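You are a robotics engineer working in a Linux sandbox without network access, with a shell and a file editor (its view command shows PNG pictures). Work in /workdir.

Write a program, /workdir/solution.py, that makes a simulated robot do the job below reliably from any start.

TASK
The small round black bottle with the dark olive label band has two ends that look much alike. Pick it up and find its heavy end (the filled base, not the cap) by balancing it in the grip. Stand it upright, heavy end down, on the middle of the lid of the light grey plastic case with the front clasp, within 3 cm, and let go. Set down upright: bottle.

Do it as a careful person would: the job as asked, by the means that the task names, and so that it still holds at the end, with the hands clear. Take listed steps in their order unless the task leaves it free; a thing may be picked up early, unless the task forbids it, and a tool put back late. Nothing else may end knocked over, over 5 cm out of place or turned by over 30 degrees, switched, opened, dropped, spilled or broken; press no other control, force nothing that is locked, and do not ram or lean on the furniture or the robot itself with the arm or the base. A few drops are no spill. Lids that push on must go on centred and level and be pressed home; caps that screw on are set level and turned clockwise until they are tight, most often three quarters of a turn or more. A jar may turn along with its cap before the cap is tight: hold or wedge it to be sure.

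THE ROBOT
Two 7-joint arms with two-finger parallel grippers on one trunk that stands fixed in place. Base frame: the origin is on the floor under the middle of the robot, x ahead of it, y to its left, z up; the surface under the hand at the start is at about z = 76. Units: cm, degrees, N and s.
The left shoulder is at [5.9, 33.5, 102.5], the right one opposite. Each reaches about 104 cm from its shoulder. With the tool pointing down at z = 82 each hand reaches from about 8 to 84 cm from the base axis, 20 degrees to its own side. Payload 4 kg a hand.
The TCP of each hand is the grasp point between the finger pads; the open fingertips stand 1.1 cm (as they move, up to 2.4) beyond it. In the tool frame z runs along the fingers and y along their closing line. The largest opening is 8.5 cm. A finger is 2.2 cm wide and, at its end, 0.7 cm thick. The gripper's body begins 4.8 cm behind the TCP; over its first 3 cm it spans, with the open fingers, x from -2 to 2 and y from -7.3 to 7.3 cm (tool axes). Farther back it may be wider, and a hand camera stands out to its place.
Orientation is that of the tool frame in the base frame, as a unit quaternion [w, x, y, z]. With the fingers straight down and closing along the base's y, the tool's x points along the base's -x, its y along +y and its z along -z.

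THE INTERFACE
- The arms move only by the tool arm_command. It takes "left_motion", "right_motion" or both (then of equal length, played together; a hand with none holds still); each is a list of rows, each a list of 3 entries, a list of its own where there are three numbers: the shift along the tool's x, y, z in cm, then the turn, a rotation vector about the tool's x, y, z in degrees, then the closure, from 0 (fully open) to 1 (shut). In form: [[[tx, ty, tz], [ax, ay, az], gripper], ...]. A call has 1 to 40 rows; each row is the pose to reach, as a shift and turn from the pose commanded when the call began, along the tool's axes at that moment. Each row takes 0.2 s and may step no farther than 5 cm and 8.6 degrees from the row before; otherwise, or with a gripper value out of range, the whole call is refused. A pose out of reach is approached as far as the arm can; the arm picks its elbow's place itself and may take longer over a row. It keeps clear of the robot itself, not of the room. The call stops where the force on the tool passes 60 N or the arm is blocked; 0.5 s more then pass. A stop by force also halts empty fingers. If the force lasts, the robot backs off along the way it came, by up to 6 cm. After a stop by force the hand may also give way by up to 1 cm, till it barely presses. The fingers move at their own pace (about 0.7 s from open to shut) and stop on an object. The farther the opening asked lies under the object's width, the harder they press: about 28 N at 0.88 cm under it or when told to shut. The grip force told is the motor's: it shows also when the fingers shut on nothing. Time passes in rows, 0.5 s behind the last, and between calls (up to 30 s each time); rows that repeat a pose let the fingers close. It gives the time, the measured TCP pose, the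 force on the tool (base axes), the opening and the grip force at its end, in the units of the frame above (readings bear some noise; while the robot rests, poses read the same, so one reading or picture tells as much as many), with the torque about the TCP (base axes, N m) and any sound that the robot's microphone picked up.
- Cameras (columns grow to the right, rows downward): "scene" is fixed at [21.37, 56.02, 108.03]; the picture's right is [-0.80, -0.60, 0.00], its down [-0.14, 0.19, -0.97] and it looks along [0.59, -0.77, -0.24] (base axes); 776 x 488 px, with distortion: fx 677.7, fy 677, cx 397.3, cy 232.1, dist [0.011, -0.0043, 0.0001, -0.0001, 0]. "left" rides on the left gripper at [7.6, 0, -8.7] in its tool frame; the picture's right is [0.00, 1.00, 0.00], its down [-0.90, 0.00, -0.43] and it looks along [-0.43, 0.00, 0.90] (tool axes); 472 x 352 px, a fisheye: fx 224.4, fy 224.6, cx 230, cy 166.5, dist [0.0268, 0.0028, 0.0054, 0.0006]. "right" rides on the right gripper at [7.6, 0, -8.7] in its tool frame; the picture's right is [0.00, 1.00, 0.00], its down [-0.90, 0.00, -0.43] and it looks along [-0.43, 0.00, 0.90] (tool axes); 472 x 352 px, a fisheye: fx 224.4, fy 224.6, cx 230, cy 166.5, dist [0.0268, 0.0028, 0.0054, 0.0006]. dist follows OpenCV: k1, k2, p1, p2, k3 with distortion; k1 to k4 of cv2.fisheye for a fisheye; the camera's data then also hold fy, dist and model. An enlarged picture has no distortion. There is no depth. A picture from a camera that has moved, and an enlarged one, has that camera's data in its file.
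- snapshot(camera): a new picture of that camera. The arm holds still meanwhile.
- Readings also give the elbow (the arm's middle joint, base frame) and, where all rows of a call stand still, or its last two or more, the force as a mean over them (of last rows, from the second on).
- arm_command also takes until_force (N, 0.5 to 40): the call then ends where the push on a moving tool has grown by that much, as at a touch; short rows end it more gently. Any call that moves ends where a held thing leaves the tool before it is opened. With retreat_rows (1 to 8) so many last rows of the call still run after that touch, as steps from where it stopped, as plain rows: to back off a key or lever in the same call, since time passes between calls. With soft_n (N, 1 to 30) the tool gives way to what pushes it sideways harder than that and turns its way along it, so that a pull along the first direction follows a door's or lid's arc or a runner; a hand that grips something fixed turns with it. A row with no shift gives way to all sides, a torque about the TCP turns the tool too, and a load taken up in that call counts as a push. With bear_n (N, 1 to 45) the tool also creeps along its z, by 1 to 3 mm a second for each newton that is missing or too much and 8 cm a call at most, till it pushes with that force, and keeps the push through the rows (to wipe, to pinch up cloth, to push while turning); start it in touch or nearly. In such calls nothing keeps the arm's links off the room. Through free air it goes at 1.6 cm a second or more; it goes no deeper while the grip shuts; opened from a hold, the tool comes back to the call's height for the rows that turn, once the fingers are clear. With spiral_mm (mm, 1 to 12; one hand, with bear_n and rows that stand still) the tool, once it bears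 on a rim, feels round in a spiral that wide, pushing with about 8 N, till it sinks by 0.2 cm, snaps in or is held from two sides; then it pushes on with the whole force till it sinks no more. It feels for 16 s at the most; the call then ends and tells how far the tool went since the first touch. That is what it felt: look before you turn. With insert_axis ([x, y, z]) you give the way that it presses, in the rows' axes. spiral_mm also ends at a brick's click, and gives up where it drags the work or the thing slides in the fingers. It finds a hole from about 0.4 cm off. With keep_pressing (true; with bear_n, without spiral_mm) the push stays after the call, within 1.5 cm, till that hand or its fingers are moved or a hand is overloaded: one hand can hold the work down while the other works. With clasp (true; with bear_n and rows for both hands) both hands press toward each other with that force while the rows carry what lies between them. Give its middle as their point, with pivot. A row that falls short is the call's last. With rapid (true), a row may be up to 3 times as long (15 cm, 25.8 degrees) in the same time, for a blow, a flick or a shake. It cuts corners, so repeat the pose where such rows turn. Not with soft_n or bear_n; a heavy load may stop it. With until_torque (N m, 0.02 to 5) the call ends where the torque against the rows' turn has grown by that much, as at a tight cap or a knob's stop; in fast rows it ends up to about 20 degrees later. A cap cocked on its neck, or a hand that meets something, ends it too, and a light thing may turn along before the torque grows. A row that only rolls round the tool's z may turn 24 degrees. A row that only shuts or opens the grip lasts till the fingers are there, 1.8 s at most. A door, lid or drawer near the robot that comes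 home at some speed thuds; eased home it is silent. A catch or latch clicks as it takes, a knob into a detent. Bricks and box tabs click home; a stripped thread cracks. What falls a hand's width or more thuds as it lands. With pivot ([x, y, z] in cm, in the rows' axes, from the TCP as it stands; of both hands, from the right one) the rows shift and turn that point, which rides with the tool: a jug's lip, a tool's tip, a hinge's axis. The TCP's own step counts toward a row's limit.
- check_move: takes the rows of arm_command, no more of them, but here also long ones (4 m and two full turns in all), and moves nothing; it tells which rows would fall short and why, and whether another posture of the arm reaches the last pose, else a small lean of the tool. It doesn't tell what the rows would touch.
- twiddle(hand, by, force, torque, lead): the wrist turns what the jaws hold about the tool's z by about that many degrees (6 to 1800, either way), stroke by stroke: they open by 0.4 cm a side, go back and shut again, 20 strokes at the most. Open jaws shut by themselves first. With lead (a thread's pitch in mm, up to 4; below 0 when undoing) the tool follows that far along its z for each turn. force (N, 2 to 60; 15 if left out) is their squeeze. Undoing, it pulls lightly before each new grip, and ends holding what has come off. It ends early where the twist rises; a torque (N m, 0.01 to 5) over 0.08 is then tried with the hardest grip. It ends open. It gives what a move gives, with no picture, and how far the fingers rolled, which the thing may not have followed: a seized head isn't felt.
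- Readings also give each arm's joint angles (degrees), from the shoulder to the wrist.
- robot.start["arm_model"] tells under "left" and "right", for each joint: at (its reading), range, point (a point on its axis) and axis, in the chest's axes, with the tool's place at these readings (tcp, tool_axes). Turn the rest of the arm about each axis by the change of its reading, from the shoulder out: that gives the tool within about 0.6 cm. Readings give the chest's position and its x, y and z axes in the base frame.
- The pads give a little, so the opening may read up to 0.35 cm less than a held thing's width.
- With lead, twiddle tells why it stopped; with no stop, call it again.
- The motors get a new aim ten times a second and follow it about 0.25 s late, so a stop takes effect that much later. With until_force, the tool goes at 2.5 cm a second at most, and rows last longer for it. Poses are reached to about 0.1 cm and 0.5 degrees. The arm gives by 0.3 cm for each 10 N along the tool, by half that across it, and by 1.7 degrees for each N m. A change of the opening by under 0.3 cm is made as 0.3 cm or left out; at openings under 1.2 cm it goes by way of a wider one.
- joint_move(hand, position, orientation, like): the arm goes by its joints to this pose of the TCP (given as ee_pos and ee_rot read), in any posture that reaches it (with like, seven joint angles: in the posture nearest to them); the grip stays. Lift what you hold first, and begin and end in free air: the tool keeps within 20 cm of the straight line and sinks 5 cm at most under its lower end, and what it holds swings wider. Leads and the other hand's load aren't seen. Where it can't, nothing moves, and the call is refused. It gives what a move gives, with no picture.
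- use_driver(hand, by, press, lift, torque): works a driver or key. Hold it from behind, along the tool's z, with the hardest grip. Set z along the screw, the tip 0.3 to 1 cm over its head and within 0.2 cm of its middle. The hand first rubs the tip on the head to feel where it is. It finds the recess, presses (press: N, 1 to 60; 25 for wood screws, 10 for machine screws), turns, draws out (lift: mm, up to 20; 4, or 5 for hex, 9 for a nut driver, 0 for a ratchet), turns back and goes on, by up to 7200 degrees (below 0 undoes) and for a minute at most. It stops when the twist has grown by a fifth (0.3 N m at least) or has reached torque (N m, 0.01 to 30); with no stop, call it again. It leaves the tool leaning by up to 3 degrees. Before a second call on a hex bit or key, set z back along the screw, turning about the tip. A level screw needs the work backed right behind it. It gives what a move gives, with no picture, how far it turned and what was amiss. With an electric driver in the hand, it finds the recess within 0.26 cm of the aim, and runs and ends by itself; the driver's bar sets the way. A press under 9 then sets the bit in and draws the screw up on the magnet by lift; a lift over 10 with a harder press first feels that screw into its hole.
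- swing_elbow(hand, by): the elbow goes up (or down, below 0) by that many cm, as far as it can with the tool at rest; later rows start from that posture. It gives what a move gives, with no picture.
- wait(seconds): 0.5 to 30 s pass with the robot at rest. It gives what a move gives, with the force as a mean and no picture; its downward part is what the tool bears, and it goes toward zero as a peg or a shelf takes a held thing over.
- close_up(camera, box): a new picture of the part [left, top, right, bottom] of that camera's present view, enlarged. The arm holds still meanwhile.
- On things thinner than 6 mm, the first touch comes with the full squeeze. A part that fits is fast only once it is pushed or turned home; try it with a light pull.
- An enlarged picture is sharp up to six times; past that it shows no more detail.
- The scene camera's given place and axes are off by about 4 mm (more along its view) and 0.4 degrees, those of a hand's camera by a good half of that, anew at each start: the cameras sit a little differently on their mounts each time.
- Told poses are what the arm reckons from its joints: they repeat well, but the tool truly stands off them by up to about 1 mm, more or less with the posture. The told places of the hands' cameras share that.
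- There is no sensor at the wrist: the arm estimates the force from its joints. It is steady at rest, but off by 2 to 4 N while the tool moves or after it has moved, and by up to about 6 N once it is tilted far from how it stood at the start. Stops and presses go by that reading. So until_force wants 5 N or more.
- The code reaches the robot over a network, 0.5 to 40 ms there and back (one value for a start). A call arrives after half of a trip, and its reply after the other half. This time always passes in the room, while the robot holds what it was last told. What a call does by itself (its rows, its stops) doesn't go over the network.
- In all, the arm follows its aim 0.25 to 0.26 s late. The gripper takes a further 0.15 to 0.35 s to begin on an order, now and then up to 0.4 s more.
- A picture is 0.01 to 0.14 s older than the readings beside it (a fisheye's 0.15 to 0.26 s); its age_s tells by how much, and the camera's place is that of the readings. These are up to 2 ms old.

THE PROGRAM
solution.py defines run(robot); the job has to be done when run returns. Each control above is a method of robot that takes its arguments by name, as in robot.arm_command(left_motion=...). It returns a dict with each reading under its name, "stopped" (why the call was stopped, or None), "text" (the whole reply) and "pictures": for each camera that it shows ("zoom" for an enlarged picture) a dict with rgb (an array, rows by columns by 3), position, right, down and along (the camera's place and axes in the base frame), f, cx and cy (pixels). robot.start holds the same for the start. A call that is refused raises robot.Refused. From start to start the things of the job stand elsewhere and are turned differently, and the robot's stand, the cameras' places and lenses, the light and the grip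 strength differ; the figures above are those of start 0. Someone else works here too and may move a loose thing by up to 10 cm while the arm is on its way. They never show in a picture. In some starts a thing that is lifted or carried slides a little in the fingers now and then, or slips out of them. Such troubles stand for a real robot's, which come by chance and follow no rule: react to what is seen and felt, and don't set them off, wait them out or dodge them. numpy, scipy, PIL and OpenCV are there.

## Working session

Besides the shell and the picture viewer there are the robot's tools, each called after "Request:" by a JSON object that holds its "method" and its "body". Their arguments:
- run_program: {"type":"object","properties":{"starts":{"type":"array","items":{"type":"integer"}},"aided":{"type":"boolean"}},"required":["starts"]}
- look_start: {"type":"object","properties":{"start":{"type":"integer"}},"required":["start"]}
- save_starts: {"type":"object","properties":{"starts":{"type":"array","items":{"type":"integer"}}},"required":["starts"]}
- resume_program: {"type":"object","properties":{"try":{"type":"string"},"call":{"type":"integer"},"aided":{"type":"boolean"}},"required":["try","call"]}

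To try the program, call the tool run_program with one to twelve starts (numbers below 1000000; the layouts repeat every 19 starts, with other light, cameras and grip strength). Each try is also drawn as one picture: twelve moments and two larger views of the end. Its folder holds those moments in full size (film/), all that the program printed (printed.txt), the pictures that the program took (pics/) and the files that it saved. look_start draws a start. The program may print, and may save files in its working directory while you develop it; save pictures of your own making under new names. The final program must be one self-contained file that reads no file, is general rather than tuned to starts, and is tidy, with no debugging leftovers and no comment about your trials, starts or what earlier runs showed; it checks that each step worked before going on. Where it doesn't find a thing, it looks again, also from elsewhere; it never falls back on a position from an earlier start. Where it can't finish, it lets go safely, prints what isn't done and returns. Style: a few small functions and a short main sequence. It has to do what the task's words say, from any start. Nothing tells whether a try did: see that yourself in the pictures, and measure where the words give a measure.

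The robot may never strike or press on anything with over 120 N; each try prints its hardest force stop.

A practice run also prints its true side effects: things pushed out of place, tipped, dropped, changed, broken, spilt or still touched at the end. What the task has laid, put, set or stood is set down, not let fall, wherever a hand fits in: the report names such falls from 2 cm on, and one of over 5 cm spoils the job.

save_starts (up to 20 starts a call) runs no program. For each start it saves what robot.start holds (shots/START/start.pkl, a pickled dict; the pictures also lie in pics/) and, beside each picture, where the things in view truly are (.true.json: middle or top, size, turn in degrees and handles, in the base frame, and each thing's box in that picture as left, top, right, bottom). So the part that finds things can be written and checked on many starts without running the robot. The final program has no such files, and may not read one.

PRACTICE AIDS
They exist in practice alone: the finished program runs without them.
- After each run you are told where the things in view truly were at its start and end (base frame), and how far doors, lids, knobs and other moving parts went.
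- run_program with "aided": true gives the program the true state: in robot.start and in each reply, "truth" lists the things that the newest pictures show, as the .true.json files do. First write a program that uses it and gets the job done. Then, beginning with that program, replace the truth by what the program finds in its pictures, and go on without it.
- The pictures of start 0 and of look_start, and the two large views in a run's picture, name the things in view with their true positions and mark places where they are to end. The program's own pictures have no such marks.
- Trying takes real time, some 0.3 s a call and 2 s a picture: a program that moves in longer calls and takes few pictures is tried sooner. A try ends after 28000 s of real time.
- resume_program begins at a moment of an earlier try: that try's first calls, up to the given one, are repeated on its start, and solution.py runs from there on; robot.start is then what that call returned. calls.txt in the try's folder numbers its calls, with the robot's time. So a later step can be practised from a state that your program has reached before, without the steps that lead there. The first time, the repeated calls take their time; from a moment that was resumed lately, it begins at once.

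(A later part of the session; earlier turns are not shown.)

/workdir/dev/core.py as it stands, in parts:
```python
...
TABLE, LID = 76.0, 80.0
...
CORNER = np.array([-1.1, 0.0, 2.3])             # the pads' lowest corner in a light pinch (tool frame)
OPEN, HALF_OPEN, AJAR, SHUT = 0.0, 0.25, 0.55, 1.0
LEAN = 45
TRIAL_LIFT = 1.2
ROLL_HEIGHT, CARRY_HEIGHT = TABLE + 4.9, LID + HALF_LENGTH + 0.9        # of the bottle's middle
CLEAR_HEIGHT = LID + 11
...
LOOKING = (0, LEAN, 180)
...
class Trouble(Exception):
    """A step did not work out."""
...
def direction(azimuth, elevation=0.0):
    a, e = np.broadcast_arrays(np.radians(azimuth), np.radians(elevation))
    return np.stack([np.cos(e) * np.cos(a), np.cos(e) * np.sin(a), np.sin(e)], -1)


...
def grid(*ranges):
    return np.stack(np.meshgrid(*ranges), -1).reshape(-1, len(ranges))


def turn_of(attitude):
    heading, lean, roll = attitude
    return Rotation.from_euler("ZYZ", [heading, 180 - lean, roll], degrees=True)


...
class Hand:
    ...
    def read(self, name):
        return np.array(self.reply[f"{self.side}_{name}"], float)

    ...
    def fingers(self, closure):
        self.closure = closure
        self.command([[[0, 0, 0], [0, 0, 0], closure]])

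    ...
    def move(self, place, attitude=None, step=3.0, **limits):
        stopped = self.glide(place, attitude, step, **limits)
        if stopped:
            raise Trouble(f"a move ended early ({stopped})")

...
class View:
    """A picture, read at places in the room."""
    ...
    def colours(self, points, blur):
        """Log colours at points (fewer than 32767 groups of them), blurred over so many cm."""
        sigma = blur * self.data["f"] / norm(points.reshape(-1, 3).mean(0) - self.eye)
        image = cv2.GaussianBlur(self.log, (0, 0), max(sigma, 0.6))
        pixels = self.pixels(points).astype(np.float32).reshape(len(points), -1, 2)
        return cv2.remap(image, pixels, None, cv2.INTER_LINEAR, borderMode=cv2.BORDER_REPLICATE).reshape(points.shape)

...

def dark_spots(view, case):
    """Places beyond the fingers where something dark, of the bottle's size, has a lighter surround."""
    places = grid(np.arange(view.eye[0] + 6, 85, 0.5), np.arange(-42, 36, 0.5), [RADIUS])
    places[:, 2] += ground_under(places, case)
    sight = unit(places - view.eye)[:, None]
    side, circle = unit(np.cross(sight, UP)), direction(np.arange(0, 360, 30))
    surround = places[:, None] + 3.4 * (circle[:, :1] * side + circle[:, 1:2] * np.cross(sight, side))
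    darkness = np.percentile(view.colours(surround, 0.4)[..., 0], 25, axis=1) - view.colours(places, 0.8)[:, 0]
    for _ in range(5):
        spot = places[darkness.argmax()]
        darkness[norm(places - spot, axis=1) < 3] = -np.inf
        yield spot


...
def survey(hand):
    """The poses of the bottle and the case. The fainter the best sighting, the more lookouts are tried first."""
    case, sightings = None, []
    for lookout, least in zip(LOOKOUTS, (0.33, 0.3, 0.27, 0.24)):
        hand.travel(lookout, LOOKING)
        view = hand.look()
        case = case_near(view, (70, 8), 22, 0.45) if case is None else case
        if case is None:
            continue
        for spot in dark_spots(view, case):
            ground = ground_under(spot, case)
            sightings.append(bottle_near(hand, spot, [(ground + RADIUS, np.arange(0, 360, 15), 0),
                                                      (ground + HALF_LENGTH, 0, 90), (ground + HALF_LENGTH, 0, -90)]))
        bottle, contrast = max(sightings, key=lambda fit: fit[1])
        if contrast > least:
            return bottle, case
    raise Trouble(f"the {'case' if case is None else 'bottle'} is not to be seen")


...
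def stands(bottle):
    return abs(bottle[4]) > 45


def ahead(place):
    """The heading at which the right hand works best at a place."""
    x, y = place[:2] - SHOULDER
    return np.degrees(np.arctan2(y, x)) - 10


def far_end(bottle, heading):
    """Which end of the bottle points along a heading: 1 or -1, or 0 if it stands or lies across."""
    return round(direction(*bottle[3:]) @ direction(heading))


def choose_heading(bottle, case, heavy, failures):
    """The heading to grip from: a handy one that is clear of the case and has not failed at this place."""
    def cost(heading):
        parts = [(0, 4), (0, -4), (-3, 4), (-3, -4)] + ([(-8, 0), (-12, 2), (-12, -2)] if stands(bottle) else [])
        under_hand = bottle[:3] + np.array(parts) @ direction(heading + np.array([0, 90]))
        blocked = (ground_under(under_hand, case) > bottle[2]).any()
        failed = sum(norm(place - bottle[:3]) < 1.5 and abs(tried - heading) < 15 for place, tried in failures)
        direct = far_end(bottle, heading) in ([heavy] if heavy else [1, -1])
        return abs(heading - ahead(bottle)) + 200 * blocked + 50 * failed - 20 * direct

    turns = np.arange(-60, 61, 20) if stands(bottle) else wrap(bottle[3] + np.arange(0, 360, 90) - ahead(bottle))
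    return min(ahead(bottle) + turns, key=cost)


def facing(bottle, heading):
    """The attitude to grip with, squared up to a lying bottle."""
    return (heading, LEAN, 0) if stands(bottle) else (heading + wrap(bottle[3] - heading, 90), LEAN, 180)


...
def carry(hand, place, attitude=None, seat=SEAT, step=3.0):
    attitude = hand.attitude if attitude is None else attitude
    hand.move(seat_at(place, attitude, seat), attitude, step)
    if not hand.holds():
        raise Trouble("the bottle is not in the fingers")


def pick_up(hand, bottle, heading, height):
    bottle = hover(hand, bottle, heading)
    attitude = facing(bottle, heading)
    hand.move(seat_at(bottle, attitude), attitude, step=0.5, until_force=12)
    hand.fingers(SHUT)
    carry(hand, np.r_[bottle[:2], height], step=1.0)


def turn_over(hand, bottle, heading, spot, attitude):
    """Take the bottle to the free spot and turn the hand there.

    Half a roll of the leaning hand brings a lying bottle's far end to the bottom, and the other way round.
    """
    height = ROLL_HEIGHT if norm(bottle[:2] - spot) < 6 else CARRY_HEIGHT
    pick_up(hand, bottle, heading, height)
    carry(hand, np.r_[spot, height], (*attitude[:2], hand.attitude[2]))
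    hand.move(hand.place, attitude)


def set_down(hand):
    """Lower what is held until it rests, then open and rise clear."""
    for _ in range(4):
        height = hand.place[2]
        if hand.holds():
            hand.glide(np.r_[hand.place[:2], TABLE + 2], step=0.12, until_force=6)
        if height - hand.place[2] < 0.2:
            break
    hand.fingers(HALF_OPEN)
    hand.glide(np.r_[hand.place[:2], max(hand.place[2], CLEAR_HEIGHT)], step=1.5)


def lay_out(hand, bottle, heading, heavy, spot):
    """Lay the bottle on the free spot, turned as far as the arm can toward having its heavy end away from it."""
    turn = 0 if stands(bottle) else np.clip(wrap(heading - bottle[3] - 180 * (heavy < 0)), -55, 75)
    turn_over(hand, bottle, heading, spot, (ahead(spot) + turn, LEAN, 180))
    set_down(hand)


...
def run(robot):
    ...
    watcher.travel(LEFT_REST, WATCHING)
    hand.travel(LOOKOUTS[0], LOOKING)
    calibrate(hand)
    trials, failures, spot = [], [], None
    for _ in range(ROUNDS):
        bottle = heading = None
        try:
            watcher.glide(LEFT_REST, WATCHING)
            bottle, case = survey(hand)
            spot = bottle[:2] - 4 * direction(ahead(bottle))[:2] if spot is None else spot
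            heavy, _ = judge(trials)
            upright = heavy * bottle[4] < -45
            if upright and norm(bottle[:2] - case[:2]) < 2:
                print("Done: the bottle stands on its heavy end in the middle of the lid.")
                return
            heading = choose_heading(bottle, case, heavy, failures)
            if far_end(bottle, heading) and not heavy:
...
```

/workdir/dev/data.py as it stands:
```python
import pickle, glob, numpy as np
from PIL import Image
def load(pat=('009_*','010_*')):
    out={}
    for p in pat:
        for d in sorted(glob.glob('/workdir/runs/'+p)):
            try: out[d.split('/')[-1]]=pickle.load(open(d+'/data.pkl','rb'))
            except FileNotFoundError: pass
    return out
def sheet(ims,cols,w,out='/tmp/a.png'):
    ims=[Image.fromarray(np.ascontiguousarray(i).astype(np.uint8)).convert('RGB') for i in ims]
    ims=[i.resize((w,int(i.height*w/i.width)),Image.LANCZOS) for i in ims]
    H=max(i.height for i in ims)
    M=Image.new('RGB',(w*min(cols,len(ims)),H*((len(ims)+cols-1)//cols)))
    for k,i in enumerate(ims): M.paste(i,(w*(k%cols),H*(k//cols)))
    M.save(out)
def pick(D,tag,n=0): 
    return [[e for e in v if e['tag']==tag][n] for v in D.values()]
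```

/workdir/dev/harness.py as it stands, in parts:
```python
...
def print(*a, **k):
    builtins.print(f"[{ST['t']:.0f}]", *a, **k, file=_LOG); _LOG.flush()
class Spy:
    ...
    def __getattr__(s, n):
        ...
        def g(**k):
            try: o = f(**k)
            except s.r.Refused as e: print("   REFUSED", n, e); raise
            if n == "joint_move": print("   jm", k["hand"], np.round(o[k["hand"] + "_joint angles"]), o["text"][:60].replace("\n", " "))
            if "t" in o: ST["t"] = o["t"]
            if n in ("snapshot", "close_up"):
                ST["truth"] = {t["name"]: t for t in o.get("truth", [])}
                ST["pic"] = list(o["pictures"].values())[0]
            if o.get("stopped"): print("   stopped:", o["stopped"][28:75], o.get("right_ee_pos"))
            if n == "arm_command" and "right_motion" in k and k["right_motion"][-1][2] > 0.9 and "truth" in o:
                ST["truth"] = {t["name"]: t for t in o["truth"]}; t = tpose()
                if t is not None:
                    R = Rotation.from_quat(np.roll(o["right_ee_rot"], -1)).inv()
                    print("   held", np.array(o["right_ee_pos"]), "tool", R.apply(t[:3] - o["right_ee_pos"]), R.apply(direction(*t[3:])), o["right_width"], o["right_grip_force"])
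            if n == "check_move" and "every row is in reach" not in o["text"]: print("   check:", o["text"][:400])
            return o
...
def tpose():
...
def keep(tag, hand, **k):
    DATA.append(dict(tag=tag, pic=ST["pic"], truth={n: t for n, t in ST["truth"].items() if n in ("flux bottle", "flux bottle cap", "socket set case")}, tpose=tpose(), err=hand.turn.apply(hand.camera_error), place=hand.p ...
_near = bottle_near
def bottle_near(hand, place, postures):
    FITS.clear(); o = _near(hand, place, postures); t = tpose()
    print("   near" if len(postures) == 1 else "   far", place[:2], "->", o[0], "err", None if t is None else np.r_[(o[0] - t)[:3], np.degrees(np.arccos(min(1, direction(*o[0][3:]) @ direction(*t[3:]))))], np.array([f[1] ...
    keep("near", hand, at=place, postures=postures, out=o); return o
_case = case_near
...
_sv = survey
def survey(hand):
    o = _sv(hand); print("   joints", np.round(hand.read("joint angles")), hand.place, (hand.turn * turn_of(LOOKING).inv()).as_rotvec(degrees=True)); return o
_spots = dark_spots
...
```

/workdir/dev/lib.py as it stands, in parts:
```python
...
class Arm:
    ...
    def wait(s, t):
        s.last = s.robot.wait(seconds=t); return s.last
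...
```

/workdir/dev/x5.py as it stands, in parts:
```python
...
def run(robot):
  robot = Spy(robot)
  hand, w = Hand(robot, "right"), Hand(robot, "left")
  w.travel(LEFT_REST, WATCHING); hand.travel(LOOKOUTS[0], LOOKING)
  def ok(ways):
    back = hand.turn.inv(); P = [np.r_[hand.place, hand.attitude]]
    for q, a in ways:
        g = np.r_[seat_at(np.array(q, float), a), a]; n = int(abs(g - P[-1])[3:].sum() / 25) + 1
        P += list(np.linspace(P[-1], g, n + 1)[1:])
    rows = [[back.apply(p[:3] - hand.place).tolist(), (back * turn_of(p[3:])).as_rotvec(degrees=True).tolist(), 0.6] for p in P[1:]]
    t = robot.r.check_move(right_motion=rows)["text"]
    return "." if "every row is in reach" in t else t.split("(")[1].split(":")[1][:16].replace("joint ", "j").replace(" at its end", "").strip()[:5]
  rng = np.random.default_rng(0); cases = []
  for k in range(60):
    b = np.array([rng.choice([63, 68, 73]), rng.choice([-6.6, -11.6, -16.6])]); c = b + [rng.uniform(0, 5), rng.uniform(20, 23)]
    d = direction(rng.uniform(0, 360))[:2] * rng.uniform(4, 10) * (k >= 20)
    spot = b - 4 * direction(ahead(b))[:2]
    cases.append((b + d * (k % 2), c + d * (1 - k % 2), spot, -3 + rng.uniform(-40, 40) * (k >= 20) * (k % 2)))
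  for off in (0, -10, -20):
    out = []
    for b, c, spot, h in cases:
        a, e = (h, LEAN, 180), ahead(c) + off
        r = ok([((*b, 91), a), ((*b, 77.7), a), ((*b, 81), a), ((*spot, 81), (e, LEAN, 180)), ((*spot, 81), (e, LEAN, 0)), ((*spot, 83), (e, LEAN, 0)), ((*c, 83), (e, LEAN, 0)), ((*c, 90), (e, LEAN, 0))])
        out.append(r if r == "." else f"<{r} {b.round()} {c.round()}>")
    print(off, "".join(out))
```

```bash
cd /workdir/runs; cut -c1-900 024_start44/log.txt
```

```text
[1]    jm left [-34.  19.   6. 112. -53.  66. 124.] t: 5.4 left_ee_pos: [47.99, 38.02, 100.0] left_ee_rot: [0.17
[6]    jm right [   8.   44.  -70.  117.   95.   77. -123.] t: 13.7 left_ee_pos: [48.0, 38.0, 99.99] left_ee_rot: [0.177
[14] 0 ............................................................
[14] -10 ....................................................<j7 at [ 73. -17.] [81. 11.]>.....<j7 at [ 68. -12.] [77. 17.]>.
[14] -20 <j7 at [ 73. -12.] [74.  9.]>......<j7 at [ 73. -12.] [75. 10.]>.<j7 at [ 73. -12.] [74. 10.]>.<j7 at [73. -7.] [78. 14.]>......<j7 at [73. -7.] [77. 15.]>............<j7 at [ 68. -14.] [78. 10.]>.........<j7 at [ 76. -17.] [78.  9.]>.........<j7 at [70. -8.] [77. 11.]><j7 at [ 73. -17.] [81. 11.]><j7 at [64. -6.] [77. 15.]>.....<j7 at [ 78. -10.] [75. 16.]>
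```

```bash
cd /workdir/dev; sed -i 's/for off in (0, -10, -20)/for off in (5, 10, 20, 30)/' x5.py; cat core.py harness.py x5.py > ../solution.py
```

```text
(no output)
```

Request:
{"method": "run_program", "body": {"starts": [44], "aided": true}}

```text
start 44: the program ran to its end; ended at 23 s after 246 calls; force stops 0; side effects: none; picture: runs/025_start44/film.png
truly, at the start (base frame, cm): flux bottle middle [68.1, -16.6, 77.6], turned -93.0 degrees; socket set case middle [68.1, 4.6, 78.0], turned 128.0 degrees; flux bottle cap middle [66.5, -16.5, 77.7], turned -93.0 degrees; desk display middle [77.0, -17.0, 81.0], turned -91.0 degrees; extension cord middle [87.0, -25.3, 76.4]; string light bundle middle [89.6, -51.2, 78.2], turned -78.0 degrees
truly, at the end (base frame, cm): flux bottle middle [68.1, -16.6, 77.6], turned -93.0 degrees; socket set case middle [68.1, 4.6, 78.0], turned 128.0 degrees; flux bottle cap middle [66.5, -16.5, 77.7], turned -93.0 degrees; desk display middle [77.0, -17.0, 81.0], turned -91.0 degrees; black patch cable middle [83.3, 44.1, 76.3]
```

```bash
cd /workdir/runs; cut -c1-600 025_start44/log.txt | tail -4
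```

```text
[14] 5 ............................................................
[14] 10 ............................................................
[14] 20 ............................................................
[14] 30 ............................................................
```

```bash
cd /workdir/dev; python3 - <<'E'
s=open('core.py').read()
def rep(a,b):
    global s
    assert s.count(a)==1,(s.count(a),a)
    s=s.replace(a,b)
rep('''    """The heading at which the right hand works best at a place."""''','''    """The heading straight away from the right shoulder, at which the arm has most play."""''')
rep("np.degrees(np.arctan2(y, x)) - 10","np.degrees(np.arctan2(y, x))")
rep("-55, 75)","-65, 65)")
open('core.py','w').write(s)
s=open('harness.py').read()
rep('''            if n == "joint_move": print("   jm", k["hand"], np.round(o[k["hand"] + "_joint angles"]), o["text"][:60].replace("\\n", " "))
''','')
rep('''o = _sv(hand); print("   joints", np.round(hand.read("joint angles")), hand.place, (hand.turn * turn_of(LOOKING).inv()).as_rotvec(degrees=True)); return o''','''FAR.clear(); o = None
    try: o = _sv(hand); return o
    finally: t = tpose(); print("SURVEY", np.sort(FAR)[::-1][:6], len(FAR), "truth", t, "" if t is None or o is None else f"err {norm(o[0][:3] - t[:3]):.2f} {np.degrees(np.arccos(min(1, direction(*o[0][3:]) @ direction(*t[3:])))):.0f}")''')
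rep('_near = bottle_near\n','_near = bottle_near; FAR = []\n')
rep('''    keep("near", hand, at=place''','''    if len(postures) > 1: FAR.append(o[1])
    keep("near", hand, at=place''')
open('harness.py','w').write(s)
E
cat > lg.sh <<'E'
#!/bin/bash
# brief log
for d in "$@"; do echo "== $d"; grep -v -E "sq 0|   near |   far |Pinched|   held |   seat|changed by as much|>> set_down|calib" $d/log.txt | cut -c1-150 | tr -s ' '; done
E
cat > x6.py <<'E'
# recovery test: drop the bottle at random, let the program finish, repeat
judge = lambda trials: (1, 2.3)
DROPS = 5
_sv2 = survey
def survey(hand):
    S = ST.setdefault("drop", dict(n=0, rng=np.random.default_rng(int(hand.robot.start["right_ee_pos"][0] * 100))))
    bottle, case = _sv2(hand); rng = S["rng"]; t = tpose()
    done = t is not None and t[4] < -80 and norm(t[:2] - case[:2]) < 2.5 and norm(bottle[:2] - case[:2]) < 2 and bottle[4] < -45
    if done: print("SUCCESS", t); S["since"] = 0
    S["since"] = S.get("since", 0) + 1
    if S["since"] > 8: raise SystemExit
    if (done or (S["n"] == 0 and "home" in S)) and S["n"] < DROPS:
        S["n"] += 1; f = rng.uniform(0, 0.8)
        p = S["home"] * (1 - f) + case[:2] * f + rng.normal(size=2) * 1.5 - [2, 0]
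        att = (ahead(p) + rng.uniform(-30, 30), LEAN, rng.uniform(0, 180))
        print("DROP", S["n"], p, np.array(att))
        try:
            pick_up(hand, bottle, ahead(bottle) if stands(bottle) else bottle[3], CARRY_HEIGHT + 0.7)
            carry(hand, np.r_[p, CARRY_HEIGHT + 0.7], att)
            if norm(p - case[:2]) > 11: carry(hand, np.r_[p, 81.5], att)
        except Trouble as e: print(e)
        hand.fingers(0.3); hand.robot.wait(seconds=2); set_down(hand)
        return _sv2(hand)
    if "home" not in S: S["home"] = bottle[:2]; S["first"] = True
    return bottle, case
_ch2 = choose_heading
def choose_heading(*a):
    if ST["drop"].pop("first", False): raise Trouble("test")
    return _ch2(*a)
ROUNDS = 40
_run3 = run
def run(robot):
    try: _run3(robot)
    except SystemExit: pass
E
cat core.py harness.py x6.py > ../solution.py
```

```text
(no output)
```

Request:
{"method": "run_program", "body": {"starts": [23,24,46,48], "aided": true}}

```text
start 23: the program ran to its end; ended at 574 s after 582 calls; force stops 0; side effects: none; picture: runs/026_start23/film.png
truly, at the start (base frame, cm): flux bottle middle [68.1, -16.6, 77.6], turned -93.0 degrees; socket set case middle [71.4, 3.9, 78.0], turned -176.0 degrees; flux bottle cap middle [66.5, -16.5, 77.7], turned -93.0 degrees; desk display middle [77.0, -17.0, 81.0], turned -91.0 degrees; extension cord middle [87.0, -25.3, 76.4]
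truly, at the end (base frame, cm): flux bottle middle [71.1, 3.2, 82.0], turned 124.0 degrees; socket set case middle [71.4, 3.9, 78.0], turned -176.0 degrees; flux bottle cap middle [71.1, 3.2, 83.6], turned 124.0 degrees; desk display middle [78.5, -17.1, 81.0], turned -108.0 degrees; black patch cable middle [83.3, 44.1, 76.3]
truly, parts that move: near clamp screw turns from 720 (shut) to 0 (open) degrees: 0 at the start, 0 to 0 on the way, 0 at the end; wire stripper handle turns from 0 (shut) to 18 (open) degrees: 0 at the start, 0 to 0 on the way, 0 at the end; clamp strap slides from 2 (shut) to 0 (open) mm: 0.1 at the start, 0.1 to 0.1 on the way, 0.1 at the end; far clamp screw turns from 720 (shut) to 0 (open) degrees: 0 at the start, 0 to 0 on the way, 0 at the end; white dimmer knob turns from 0 (shut) to 300 (open) degrees: 0 at the start, 0 to 0 on the way, 0 at the end; first plate screw turns from 1080 (shut) to 0 (open) degrees: 1080 at the start, 1080 to 1080 on the way, 1080 at the end

start 24: the program ran to its end; ended at 577 s after 570 calls; force stops 0; side effects: none; picture: runs/026_start24/film.png
truly, at the start (base frame, cm): flux bottle middle [73.1, -6.6, 77.6], turned -93.0 degrees; socket set case middle [73.2, 13.7, 78.0], turned -151.0 degrees; flux bottle cap middle [71.5, -6.5, 77.7], turned -93.0 degrees; desk display middle [82.0, -7.0, 81.0], turned -91.0 degrees
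truly, at the end (base frame, cm): flux bottle middle [73.2, 13.1, 82.0], turned -69.0 degrees; socket set case middle [73.2, 13.7, 78.0], turned -151.0 degrees; flux bottle cap middle [73.2, 13.1, 83.6], turned -69.0 degrees; desk display middle [82.1, -7.0, 81.0], turned -91.0 degrees
truly, parts that move: wire stripper handle turns from 0 (shut) to 18 (open) degrees: 0 at the start, 0 to 0 on the way, 0 at the end; spinner wheel turns from 0 (shut) to 360 (open) degrees: -0 at the start, -0 to -0 on the way, -0 at the end; white dimmer knob turns from 0 (shut) to 300 (open) degrees: 0 at the start, 0 to 0 on the way, -0 at the end; clamp strap slides from 2 (shut) to 0 (open) mm: 0.1 at the start, 0.1 to 0.1 on the way, 0.1 at the end; near clamp screw turns from 720 (shut) to 0 (open) degrees: 0 at the start, 0 to 0 on the way, 0 at the end; far clamp screw turns from 720 (shut) to 0 (open) degrees: 0 at the start, 0 to 0 on the way, 0 at the end; second plate screw turns from 1080 (shut) to 0 (open) degrees: 1080 at the start, 1080 to 1080 on the way, 1080 at the end; first plate screw turns from 1080 (shut) to 0 (open) degrees: 1080 at the start, 1080 to 1080 on the way, 1080 at the end

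start 46: the program ran to its end; ended at 637 s after 648 calls; force stops 0; side effects: none; picture: runs/026_start46/film.png
truly, at the start (base frame, cm): flux bottle middle [68.1, -11.6, 77.6], turned -93.0 degrees; socket set case middle [72.4, 11.1, 78.0], turned 61.0 degrees; flux bottle cap middle [66.5, -11.5, 77.7], turned -93.0 degrees; desk display middle [77.0, -12.0, 81.0], turned -91.0 degrees; extension cord middle [87.0, -20.3, 76.4]
truly, at the end (base frame, cm): flux bottle middle [71.8, 10.7, 82.0], turned -42.0 degrees; socket set case middle [72.4, 11.1, 78.0], turned 61.0 degrees; flux bottle cap middle [71.8, 10.7, 83.6], turned -42.0 degrees; desk display middle [77.4, -12.4, 81.0], turned -92.0 degrees; black patch cable middle [83.3, 49.1, 76.3]
truly, parts that move: white dimmer knob turns from 0 (shut) to 300 (open) degrees: 0 at the start, 0 to 0 on the way, 0 at the end; wire stripper handle turns from 0 (shut) to 18 (open) degrees: 0 at the start, 0 to 0 on the way, 0 at the end; spinner wheel turns from 0 (shut) to 360 (open) degrees: -0 at the start, -0 to -0 on the way, -0 at the end; clamp strap slides from 2 (shut) to 0 (open) mm: 0.1 at the start, 0.1 to 0.1 on the way, 0.1 at the end; near clamp screw turns from 720 (shut) to 0 (open) degrees: 0 at the start, 0 to 0 on the way, 0 at the end; far clamp screw turns from 720 (shut) to 0 (open) degrees: 0 at the start, 0 to 0 on the way, 0 at the end; first plate screw turns from 1080 (shut) to 0 (open) degrees: 1080 at the start, 1080 to 1080 on the way, 1080 at the end; second plate screw turns from 1080 (shut) to 0 (open) degrees: 1080 at the start, 1080 to 1080 on the way, 1080 at the end

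start 48: the program ran to its end; ended at 631 s after 608 calls; force stops 0; side effects: none; picture: runs/026_start48/film.png
truly, at the start (base frame, cm): flux bottle middle [68.1, -11.6, 77.6], turned -93.0 degrees; socket set case middle [69.0, 8.4, 78.0], turned 141.0 degrees; flux bottle cap middle [66.5, -11.5, 77.7], turned -93.0 degrees; desk display middle [77.0, -12.0, 81.0], turned -91.0 degrees
truly, at the end (base frame, cm): flux bottle middle [69.4, 8.3, 82.0], turned -96.0 degrees; socket set case middle [69.2, 8.7, 78.0], turned 141.0 degrees; flux bottle cap middle [69.4, 8.3, 83.6], turned -96.0 degrees; desk display middle [77.1, -12.0, 81.0], turned -91.0 degrees; black patch cable middle [83.3, 49.1, 76.3]
truly, parts that move: wire stripper handle turns from 0 (shut) to 18 (open) degrees: 0 at the start, 0 to 0 on the way, 0 at the end; spinner wheel turns from 0 (shut) to 360 (open) degrees: -0 at the start, -0 to -0 on the way, -0 at the end; clamp strap slides from 2 (shut) to 0 (open) mm: 0.1 at the start, 0.1 to 0.1 on the way, 0.1 at the end; near clamp screw turns from 720 (shut) to 0 (open) degrees: 0 at the start, 0 to 0 on the way, 0 at the end; white dimmer knob turns from 0 (shut) to 300 (open) degrees: 0 at the start, 0 to 0 on the way, 0 at the end; second plate screw turns from 1080 (shut) to 0 (open) degrees: 1080 at the start, 1080 to 1080 on the way, 1080 at the end; far clamp screw turns from 720 (shut) to 0 (open) degrees: 0 at the start, 0 to 0 on the way, 0 at the end; first plate screw turns from 1080 (shut) to 0 (open) degrees: 1080 at the start, 1080 to 1080 on the way, 1080 at the end
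```

```bash
cd /workdir/runs; for s in 23 24 46 48; do bash ../dev/lg.sh 026_start$s | grep -v -E " case | inhand |SUCCESS|: test|>>" | sed -E 's/truth/T/; s/HEADING (-?[0-9]+).*/H\1/' | awk '{ if ($2 ~ /^H-?[0-9]/) printf " %s", $2; else printf "\n%s", substr($0,1,120) }'; done
```

```text
== 026_start23
[24] SURVEY [0.41 0.12 0.12 0.12 0.11] 5 T [ 67.9 -16.58 77.64 -3. -1. ] err 0.12 2
[32] SURVEY [0.42 0.13 0.12 0.12 0.11] 5 T [ 67.9 -16.58 77.64 -3. -1. ] err 0.12 2
[32] DROP 1 [ 67.58 -12. ] [ 25.03 45. 139.16]
[66] SURVEY [0.57 0.14 0.13 0.13 0.11] 5 T [ 67.61 -14.09 77.7 59. 0. ] err 0.12 0 H59
[117] SURVEY [0.51 0.51 0.22 0.11 0.08] 5 T [ 71. 3.2 82.2 -138. -90. ] err 0.21 0
[117] DROP 2 [70.32 -1.88] [37.51 45. 64.46]
[158] SURVEY [0.54 0.54 0.12 0.11 0.07] 5 T [77.66 -8.49 77.69 70. -1. ] err 0.14 1 H70
[189] SURVEY [0.56 0.54 0.14 0.12 0.08] 5 T [77.66 -8.49 77.69 70. -1. ] err 0.16 1 H-20
[237] SURVEY [0.46 0.46 0.13 0.12 0.11] 5 T [ 64.12 -17.67 77.7 39. 0. ] err 0.15 1 H40
[288] SURVEY [0.49 0.49 0.47 0.23 0.16] 5 T [ 71.1 3.4 82.2 -20. -90. ] err 0.21 0
[288] DROP 3 [66.1 -8.9] [ -4.21 45. 145.75]
[329] SURVEY [0.57 0.56 0.15 0.12 0.11] 5 T [ 67.05 -13.07 77.7 33. 0. ] err 0.15 0 H33
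[380] SURVEY [0.51 0.5 0.22 0.14 0.08] 5 T [ 71.2 3.4 82.2 -139. -90. ] err 0.21 0
[380] DROP 4 [ 67.88 -13.66] [ -2.01 45. 134.76]
[421] SURVEY [0.53 0.12 0.12 0.12 0.11] 5 T [ 67.47 -15.32 77.7 39. 0. ] err 0.13 0 H39
[470] SURVEY [0.52 0.5 0.22 0.14 0.13] 5 T [ 71.2 3.2 82.2 -138. -90. ] err 0.16 0
[470] DROP 5 [ 67.74 -11.58] [47.2 45. 59.65]
[516] SURVEY [0.5 0.17 0.12 0.12 0.12] 5 T [ 66.3 -9.8 78.2 -155. -90. ] err 0.14 0 H21
[570] SURVEY [0.53 0.5 0.21 0.13 0.11] 5 T [ 71.1 3.2 82.2 -146. -90. ] err 0.14 0
[570] Done: the bottle stands on its heavy end in the middle of the lid.
== 026_start24
[23] SURVEY [0.36 0.18 0.16 0.13 0.08] 5 T [72.9 -6.58 77.64 -3. -1. ] err 0.15 2
[31] SURVEY [0.35 0.19 0.19 0.15 0.09] 5 T [72.9 -6.58 77.64 -3. -1. ] err 0.19 1
[31] DROP 1 [73.21 3.09] [ 6.73 45. 74.46]
[40] check: right hand would fall short: row 3, 4, 5, 6, 7, 8, 9, 10, 11, 12, 13, 14, 15, 16, 17 (row 3: joint 6 at its 
[40] a move ended early (the pose is out of reach)
[58] SURVEY [0.36 0.19 0.16 0.12 0.09] 5 T [72.9 -6.58 77.64 -3. -1. ] err 0.16 2 H-4
[105] SURVEY [0.53 0.52 0.22 0.18 0.14] 5 T [ 73.2 13. 82.2 -132. -90. ] err 0.14 0
[105] DROP 2 [70.7 10.81] [53.79 45. 2.98]
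[149] SURVEY [0.62 0.17 0.16 0.12 0.09] 5 T [ 70.7 10.6 82.2 -115. -90. ] err 0.07 0 H34
[198] SURVEY [0.55 0.52 0.21 0.16 0.13] 5 T [ 73.2 13. 82.2 -114. -90. ] err 0.12 0
[198] DROP 3 [69.02 -1.81] [50.32 45. 59.49]
[243] SURVEY [0.45 0.17 0.17 0.11 0.09] 5 T [ 64.89 1.89 77.7 -50. 0. ] err 0.11 0 H40
[299] SURVEY [0.37 0.17 0.17 0.14 0.1 ] 5 T [69. -7.97 77.69 -2. -1. ] err 0.09 1 H-2
[350] SURVEY [0.57 0.56 0.54 0.28 0.17] 5 T [ 73.2 13. 82.2 75. -90. ] err 0.12 0
[350] DROP 4 [69.59 8.78] [18.11 45. 85.42]
[391] SURVEY [0.48 0.47 0.18 0.16 0.14] 5 T [ 70.25 -5.47 77.7 104. 0. ] err 0.08 1 H15
[436] SURVEY [0.51 0.18 0.17 0.13 0.08] 5 T [69.06 -7.96 77.64 47. -1. ] err 0.12 1 H48
[486] SURVEY [0.55 0.55 0.22 0.17 0.16] 5 T [ 73.3 13. 82.2 -158. -90. ] err 0.10 0
[486] DROP 5 [71.32 7.89] [ 41.92 45. 178.14]
[526] SURVEY [0.43 0.42 0.18 0.17 0.09] 5 T [74.53 1.02 77.7 16. 0. ] err 0.17 1 H15
[574] SURVEY [0.56 0.53 0.52 0.26 0.16] 5 T [ 73.2 13.1 82.2 21. -90. ] err 0.08 0
[574] Done: the bottle stands on its heavy end in the middle of the lid.
== 026_start46
[23] SURVEY [0.42 0.13 0.12 0.11 0.11] 5 T [ 67.9 -11.58 77.64 -3. -1. ] err 0.16 1
[32] SURVEY [0.43 0.12 0.11 0.11 0.1 ] 5 T [ 67.9 -11.58 77.64 -3. -1. ] err 0.16 2
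[32] DROP 1 [69.73 6.17] [ 5.09 45. 20.12]
[40] check: right hand would fall short: row 4, 5, 6, 7, 8, 9, 10, 11, 12, 13, 14, 15, 16, 17 (row 4: joint 6 at its end
[40] a move ended early (the pose is out of reach)
[58] SURVEY [0.43 0.12 0.12 0.12 0.1 ] 5 T [ 67.9 -11.58 77.64 -3. -1. ] err 0.15 2 H-4
[106] SURVEY [0.55 0.53 0.21 0.11 0.1 ] 5 T [ 72.3 10.7 82.2 -131. -90. ] err 0.17 0
[106] DROP 2 [63.97 -0.7 ] [26.37 45. 20.01]
[147] SURVEY [0.42 0.12 0.11 0.1 0.1 ] 5 T [ 63.4 0.1 78.2 -163. -90. ] err 0.09 0 H30
[201] SURVEY [0.55 0.53 0.13 0.11 0.1 ] 5 T [ 72.2 10.6 82.2 -159. -90. ] err 0.19 0
[201] DROP 3 [70.18 -0.92] [ 49.71 45. 110.99]
[245] SURVEY [0.53 0.11 0.11 0.1 0.1 ] 5 T [ 86.7 8.55 77.69 132. -1. ] err 0.29 1 H42
[296] SURVEY [0.49 0.12 0.11 0.11 0.1 ] 5 T [ 64.32 -13.03 77.69 45. -1. ] err 0.13 1 H44
[353] SURVEY [0.42 0.39 0.2 0.18 0.12] 5 T [ 72.2 10.7 82.2 -95. -90. ] err 0.06 0
[353] DROP 4 [67.86 -5.12] [36.73 45. 91.37]
[397] SURVEY [0.5 0.12 0.11 0.11 0.1 ] 5 T [ 74.06 -2.04 77.7 137. 0. ] err 0.22 1 H48
[447] SURVEY [0.48 0.47 0.11 0.11 0.11] 5 T [ 64.12 -12.83 77.64 45. -1. ] err 0.14 1 H45
[496] SURVEY [0.55 0.54 0.26 0.11 0.1 ] 5 T [ 72.3 10.8 82.2 46. -90. ] err 0.09 0
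[496] DROP 5 [ 68.44 -12.77] [15.76 45. 92. ]
[544] SURVEY [0.39 0.24 0.24 0.15 0.15 0.15] 10 T [ 68.95 -14.11 77.7 80. 0. ] err 0.19 1 H-9
[586] SURVEY [0.49 0.47 0.11 0.11 0.1 ] 5 T [ 64.23 -12.83 77.64 44. -1. ] err 0.12 1 H45
[634] SURVEY [0.57 0.55 0.27 0.11 0.1 ] 5 T [ 71.8 10.7 82.2 48. -90. ] err 0.20 0
[634] Done: the bottle stands on its heavy end in the middle of the lid.
== 026_start48
[23] SURVEY [0.44 0.14 0.13 0.13 0.11] 5 T [ 67.9 -11.58 77.64 -3. -1. ] err 0.08 2
[32] SURVEY [0.43 0.13 0.13 0.12 0.09] 5 T [ 67.9 -11.58 77.64 -3. -1. ] err 0.07 1
[32] DROP 1 [ 63.73 -10.9 ] [19.06 45. 0.58]
[74] SURVEY [0.45 0.13 0.12 0.12 0.09] 5 T [ 61.9 -11.9 78.2 -145. -90. ] err 0.09 0 H21
[126] SURVEY [0.46 0.45 0.24 0.13 0.1 ] 5 T [ 68.9 7.9 82.2 -134. -90. ] err 0.13 0
[126] DROP 2 [66.6 -7.25] [ 28.36 45. 112.88]
[167] SURVEY [0.47 0.14 0.13 0.12 0.1 ] 5 T [ 67.8 -4.1 78.2 101. -90. ] err 0.09 0 H25
[192] stopped: ): the held thing left the tool; the commanded [67.08, -4.48, 84.09]
[192] Starting over: a move ended early (stopped in row 6 (right hand): the held thing left the tool; the commanded pose
[211] SURVEY [0.48 0.15 0.13 0.12 0.1 ] 5 T [ 67.7 -4.2 78.2 103. -90. ] err 0.14 0 H5
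[237] stopped: ): the held thing left the tool; the commanded [67.83, 2.4, 84.09]
[237] Starting over: a move ended early (stopped in row 5 (right hand): the held thing left the tool; the commanded pose
[256] SURVEY [0.41 0.13 0.13 0.12 0.12] 5 T [ 68.5 -0.4 78.2 133. -90. ] err 0.18 0 H28
[297] SURVEY [0.42 0.14 0.13 0.13 0.13] 5 T [ 68.5 -0.4 78.2 133. -90. ] err 0.13 0 H48
[351] SURVEY [0.47 0.46 0.24 0.18 0.11] 5 T [ 69.3 8.1 82.2 118. -90. ] err 0.10 0
[351] DROP 3 [68.03 1.58] [ 15.51 45. 104.33]
[392] SURVEY [0.58 0.21 0.12 0.11 0.1 ] 5 T [ 71.24 -13.3 77.7 36. 0. ] err 0.19 0 H36
[441] SURVEY [0.47 0.45 0.25 0.13 0.11] 5 T [ 69.1 8.1 82.2 111. -90. ] err 0.11 0
[441] DROP 4 [65.18 3.47] [45.42 45. 62.91]
[483] SURVEY [0.37 0.16 0.13 0.11 0.11] 5 T [60.29 4.8 77.7 25. 0. ] err 0.10 0 H25
[532] SURVEY [0.48 0.47 0.27 0.2 0.1 ] 5 T [ 69.1 8.2 82.2 19. -90. ] err 0.13 0
[532] DROP 5 [64.55 -8.97] [38.72 45. 46.16]
[576] SURVEY [0.49 0.14 0.12 0.12 0.11] 5 T [ 62.8 -6. 78.2 -14. -90. ] err 0.11 0 H26
[628] SURVEY [0.46 0.45 0.24 0.19 0.11] 5 T [ 69.4 8.3 82.2 -6. -90. ] err 0.09 0
[628] Done: the bottle stands on its heavy end in the middle of the lid.
```

```bash
cd /workdir/runs; awk -F'[][]' '$2>=167 && $2<=290' 026_start48/log.txt | grep -E "held|stopped|inhand" | cut -c1-140 | tr -s ' '; awk -F'[][]' '$2>=158 && $2<=180' 026_start23/log.txt | grep -E "stopped" | cut -c1-140; cd ../dev; cat > /tmp/v.py <<'E'
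import sys; sys.path.insert(0,'/workdir/dev')
from data import *; from core import *
D=load(['026_*','021_*']); ims=[]; ims2=[]
for n,k in (('026_start23',4),('026_start48',5),('021_start43',0),('021_start45',0)):
    e=[e for e in D[n] if e['tag']=='survey'][k]; v=View(e['pic'],0)
    L=cv2.GaussianBlur(v.log,(0,0),2); hue=L[...,0]-L[...,2]
    P=grid(np.arange(55,80.),np.arange(-25,15.),[76]); c=v.colours(P,0.3); m=np.median(c[:,0]-c[:,2]); print(n,m,np.percentile(c[:,0]-c[:,2],[5,25,75]))
    ims.append(v.data['rgb'][:220,60:412]); ims2.append(np.dstack([np.clip(hue/m*170,0,255)]*2+[np.where(hue<0.6*m,255,0)])[:220,60:412])
sheet(ims+ims2,4,380)
E
python3 /tmp/v.py
```

```text
[191] held [67.13 -4.46 79.26] tool [ 0.24 -0.05 1.26] [0.71 0. 0.71] 3.28 39.1
[192] stopped: ): the held thing left the tool; the commanded [67.08, -4.48, 84.09]
[192] held [67.08 -4.48 84.09] tool [ 3.69 -0.01 4.64] [ 0.71 -0. 0.71] 1.68 1.9
[192] Starting over: a move ended early (stopped in row 6 (right hand): the held thing left the tool; the commanded pose is now the measured
[234] held [66.96 -4.29 79.21] tool [ 0.13 -0.09 1.3 ] [ 0.71 -0. 0.7 ] 3.32 39.6
[235] held [66.93 -4.33 84.14] tool [ 0.13 -0.04 1.21] [ 0.71 -0. 0.7 ] 3.32 39.8
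[235] inhand [ 67.87 -4.23 83.26 5.25 -89.98] err [0.17 0.07 0.06] 0.71
[237] stopped: ): the held thing left the tool; the commanded [67.83, 2.4, 84.09]
[237] held [67.83 2.4 84.09] tool [ 4.7 -2.78 3.63] [ 0.7 -0. 0.71] 0.0 32.0
[237] Starting over: a move ended early (stopped in row 5 (right hand): the held thing left the tool; the commanded pose is now the measured
[278] stopped: d): the force on the tool changed by as much as [67.82, -0.64, 80.44]
[278] Starting over: a move ended early (stopped in row 11 (right hand): the force on the tool changed by as much as was asked; the commande
[175]    stopped: ): the force on the tool changed by as much as  [77.66, -9.15, 85.74]
[175] Starting over: a move ended early (stopped in row 3 (right hand): the force on the tool changed by as much as was asked; the commanded
026_start23 0.7072284 [0.11842115 0.51690829 0.84379637]
026_start48 0.72355664 [0.13990784 0.5355233  0.85611278]
021_start43 0.85930884 [0.28180816 0.73341423 0.95243287]
021_start45 0.6283686 [0.09875021 0.43556666 0.79730475]
```

View /tmp/a.png

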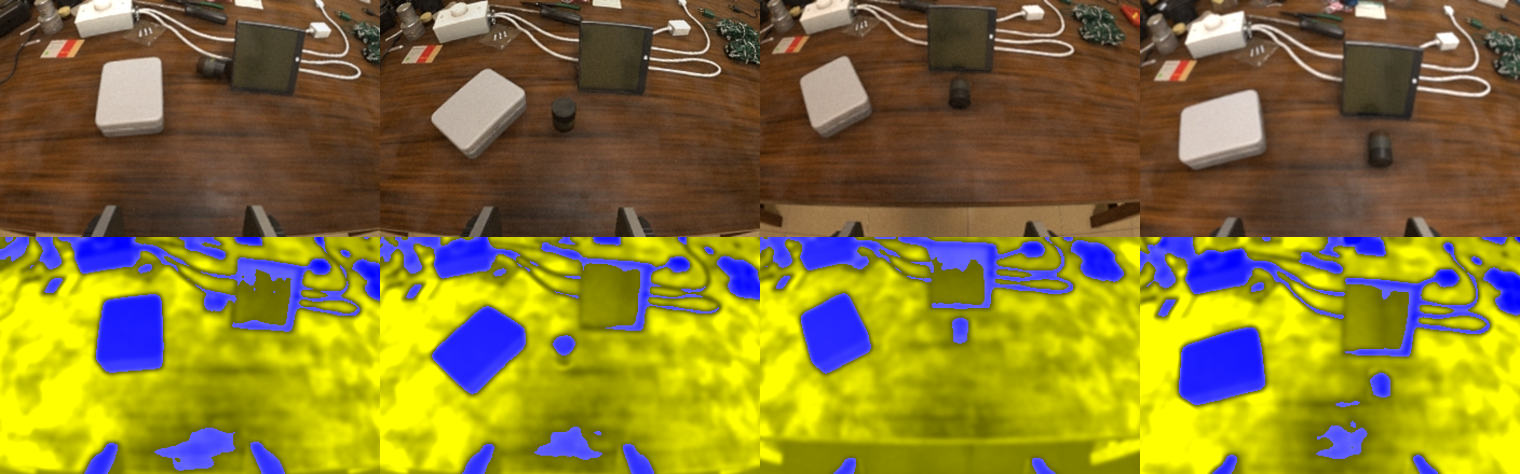

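```bash
cd /workdir/dev; sed -i 's/L\[...,0\]-L\[...,2\]/L[...,0]-L[...,1]/; s/c\[:,0\]-c\[:,2\]/c[:,0]-c[:,1]/g; s/0.6\*m/0.5*m/' /tmp/v.py; python3 /tmp/v.py
```

```text
026_start23 0.35140395 [0.05984757 0.2666465  0.39220321]
026_start48 0.35061955 [0.06409762 0.2445178  0.3944124 ]
021_start43 0.4111042 [0.14183722 0.36515689 0.43830562]
021_start45 0.32332873 [0.06001134 0.16740572 0.38094592]
```

View /tmp/a.png

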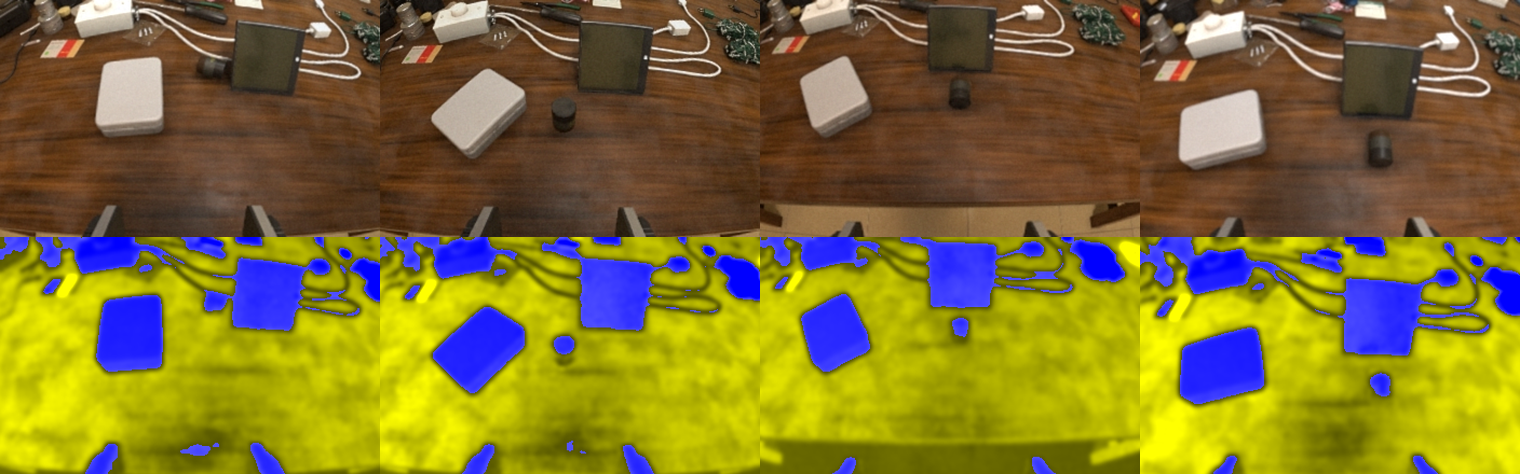

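```bash
cd /workdir/dev; python3 - <<'E'
s=open('core.py').read()
def rep(a,b):
    global s
    assert s.count(a)==1,(s.count(a),a)
    s=s.replace(a,b)
def between(a,b,new):
    global s
    i=s.index(a); j=s.index(b,i) if b else len(s)
    s=s[:i]+new+s[j:]
rep("TABLE + 4.9, LID","TABLE + 3.7, LID")
rep('''OPEN, HALF_OPEN''','''FOOTPRINT = np.array([[1.3, 4], [1.3, -4], [-2, 4], [-2, -4],           # the fingers, ahead of and beside the bottle
                      [-5, 7], [-5, -7], [-8, 0], [-12, 2], [-12, -2]])  # the gripper's body and camera
OPEN, HALF_OPEN''')
rep('''def dark_spots(''','''def cluttered(view, places):
    """Whether something other than the bare, reddish wood shows at these places on the table."""
    around = grid(np.arange(55.0, 80), np.arange(-25.0, 15), [TABLE])
    here, usual = (view.colours(points, 0.4) @ [1, -1, 0] for points in (places, around))
    return here < 0.5 * np.median(usual)


def dark_spots(''')
rep('''    """The poses of the bottle and the case. The fainter the best sighting, the more lookouts are tried first."""''','''    """The poses of bottle and case, and a view of them. The fainter the sighting, the more lookouts are tried."""''')
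rep("            return bottle, case\n","            return bottle, case, view\n")
between('def choose_heading','    turns = np.arange','''def choose_heading(bottle, view, heavy, failures):
    """The heading to grip from: a handy one that leaves room for the hand and has not failed at this place."""
    def cost(heading):
        under_hand = np.r_[bottle[:2], TABLE] + FOOTPRINT @ direction(heading + np.array([0, 90]))
        in_the_way = cluttered(view, under_hand) & (bottle[2] < LID)
        failed = sum(norm(place - bottle[:3]) < 1.5 and abs(tried - heading) < 15 for place, tried in failures)
        direct = far_end(bottle, heading) in ([heavy] if heavy else [1, -1])
        return (abs(heading - ahead(bottle)) + 70 * in_the_way[:4].sum() + 25 * in_the_way[4:].sum()
                + 50 * failed - 25 * direct)

''')
between('    height = ROLL_HEIGHT if','def set_down','''    unrolled = (*attitude[:2], facing(bottle, heading)[2])
    if norm(bottle[:2] - spot) < 6:
        pick_up(hand, bottle, heading, ROLL_HEIGHT)
    else:
        pick_up(hand, bottle, heading, CARRY_HEIGHT)
        carry(hand, np.r_[spot[0], bottle[1], CARRY_HEIGHT])
        carry(hand, np.r_[spot, CARRY_HEIGHT], unrolled)
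    carry(hand, np.r_[spot, ROLL_HEIGHT], unrolled)
    hand.move(hand.place, attitude)


''')
rep("bottle, case = survey(hand)","bottle, case, view = survey(hand)")
rep("choose_heading(bottle, case, heavy, failures)\n            if","choose_heading(bottle, view, heavy, failures)\n            if")
open('core.py','w').write(s)
s=open('x6.py').read()
rep("bottle, case = _sv2(hand);","bottle, case, view = _sv2(hand);")
rep("    return bottle, case\n","    return bottle, case, view\n")
rep('* 100))))','* 100) + SEED)))')
rep("DROPS = 5","DROPS = 5; SEED = 1")
rep('''            carry(hand, np.r_[p, CARRY_HEIGHT + 0.7], att)
''','''            carry(hand, np.r_[p, CARRY_HEIGHT + 0.7], (*att[:2], hand.attitude[2])); hand.move(hand.place, att)
''')
open('x6.py','w').write(s)
E
cat > rec.sh <<'E'
#!/bin/bash
for d in "$@"; do echo; echo "== $d"; grep -E "SURVEY|HEADING|DROP|Starting|check|REFUSED|Done|Not done|Trace|Error" $d/log.txt | grep -v ": test" | tr -s ' ' | sed -E 's/SURVEY \[([0-9.]+) .* ([0-9]+) truth/S \1 \2/; s/HEADING (-?[0-9]+).*/H\1/; s/Starting over: (a move ended early \()?(stopped in row [0-9]+ \(right hand\): )?/!! /; s/(DROP [0-9]).*/\1/' | awk '{ if ($2 ~ /^H-?[0-9]/) printf " %s", $2; else printf "\n%s", substr($0,1,100) }'; done; echo
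E
cat core.py harness.py x6.py > ../solution.py
```

```text
(no output)
```

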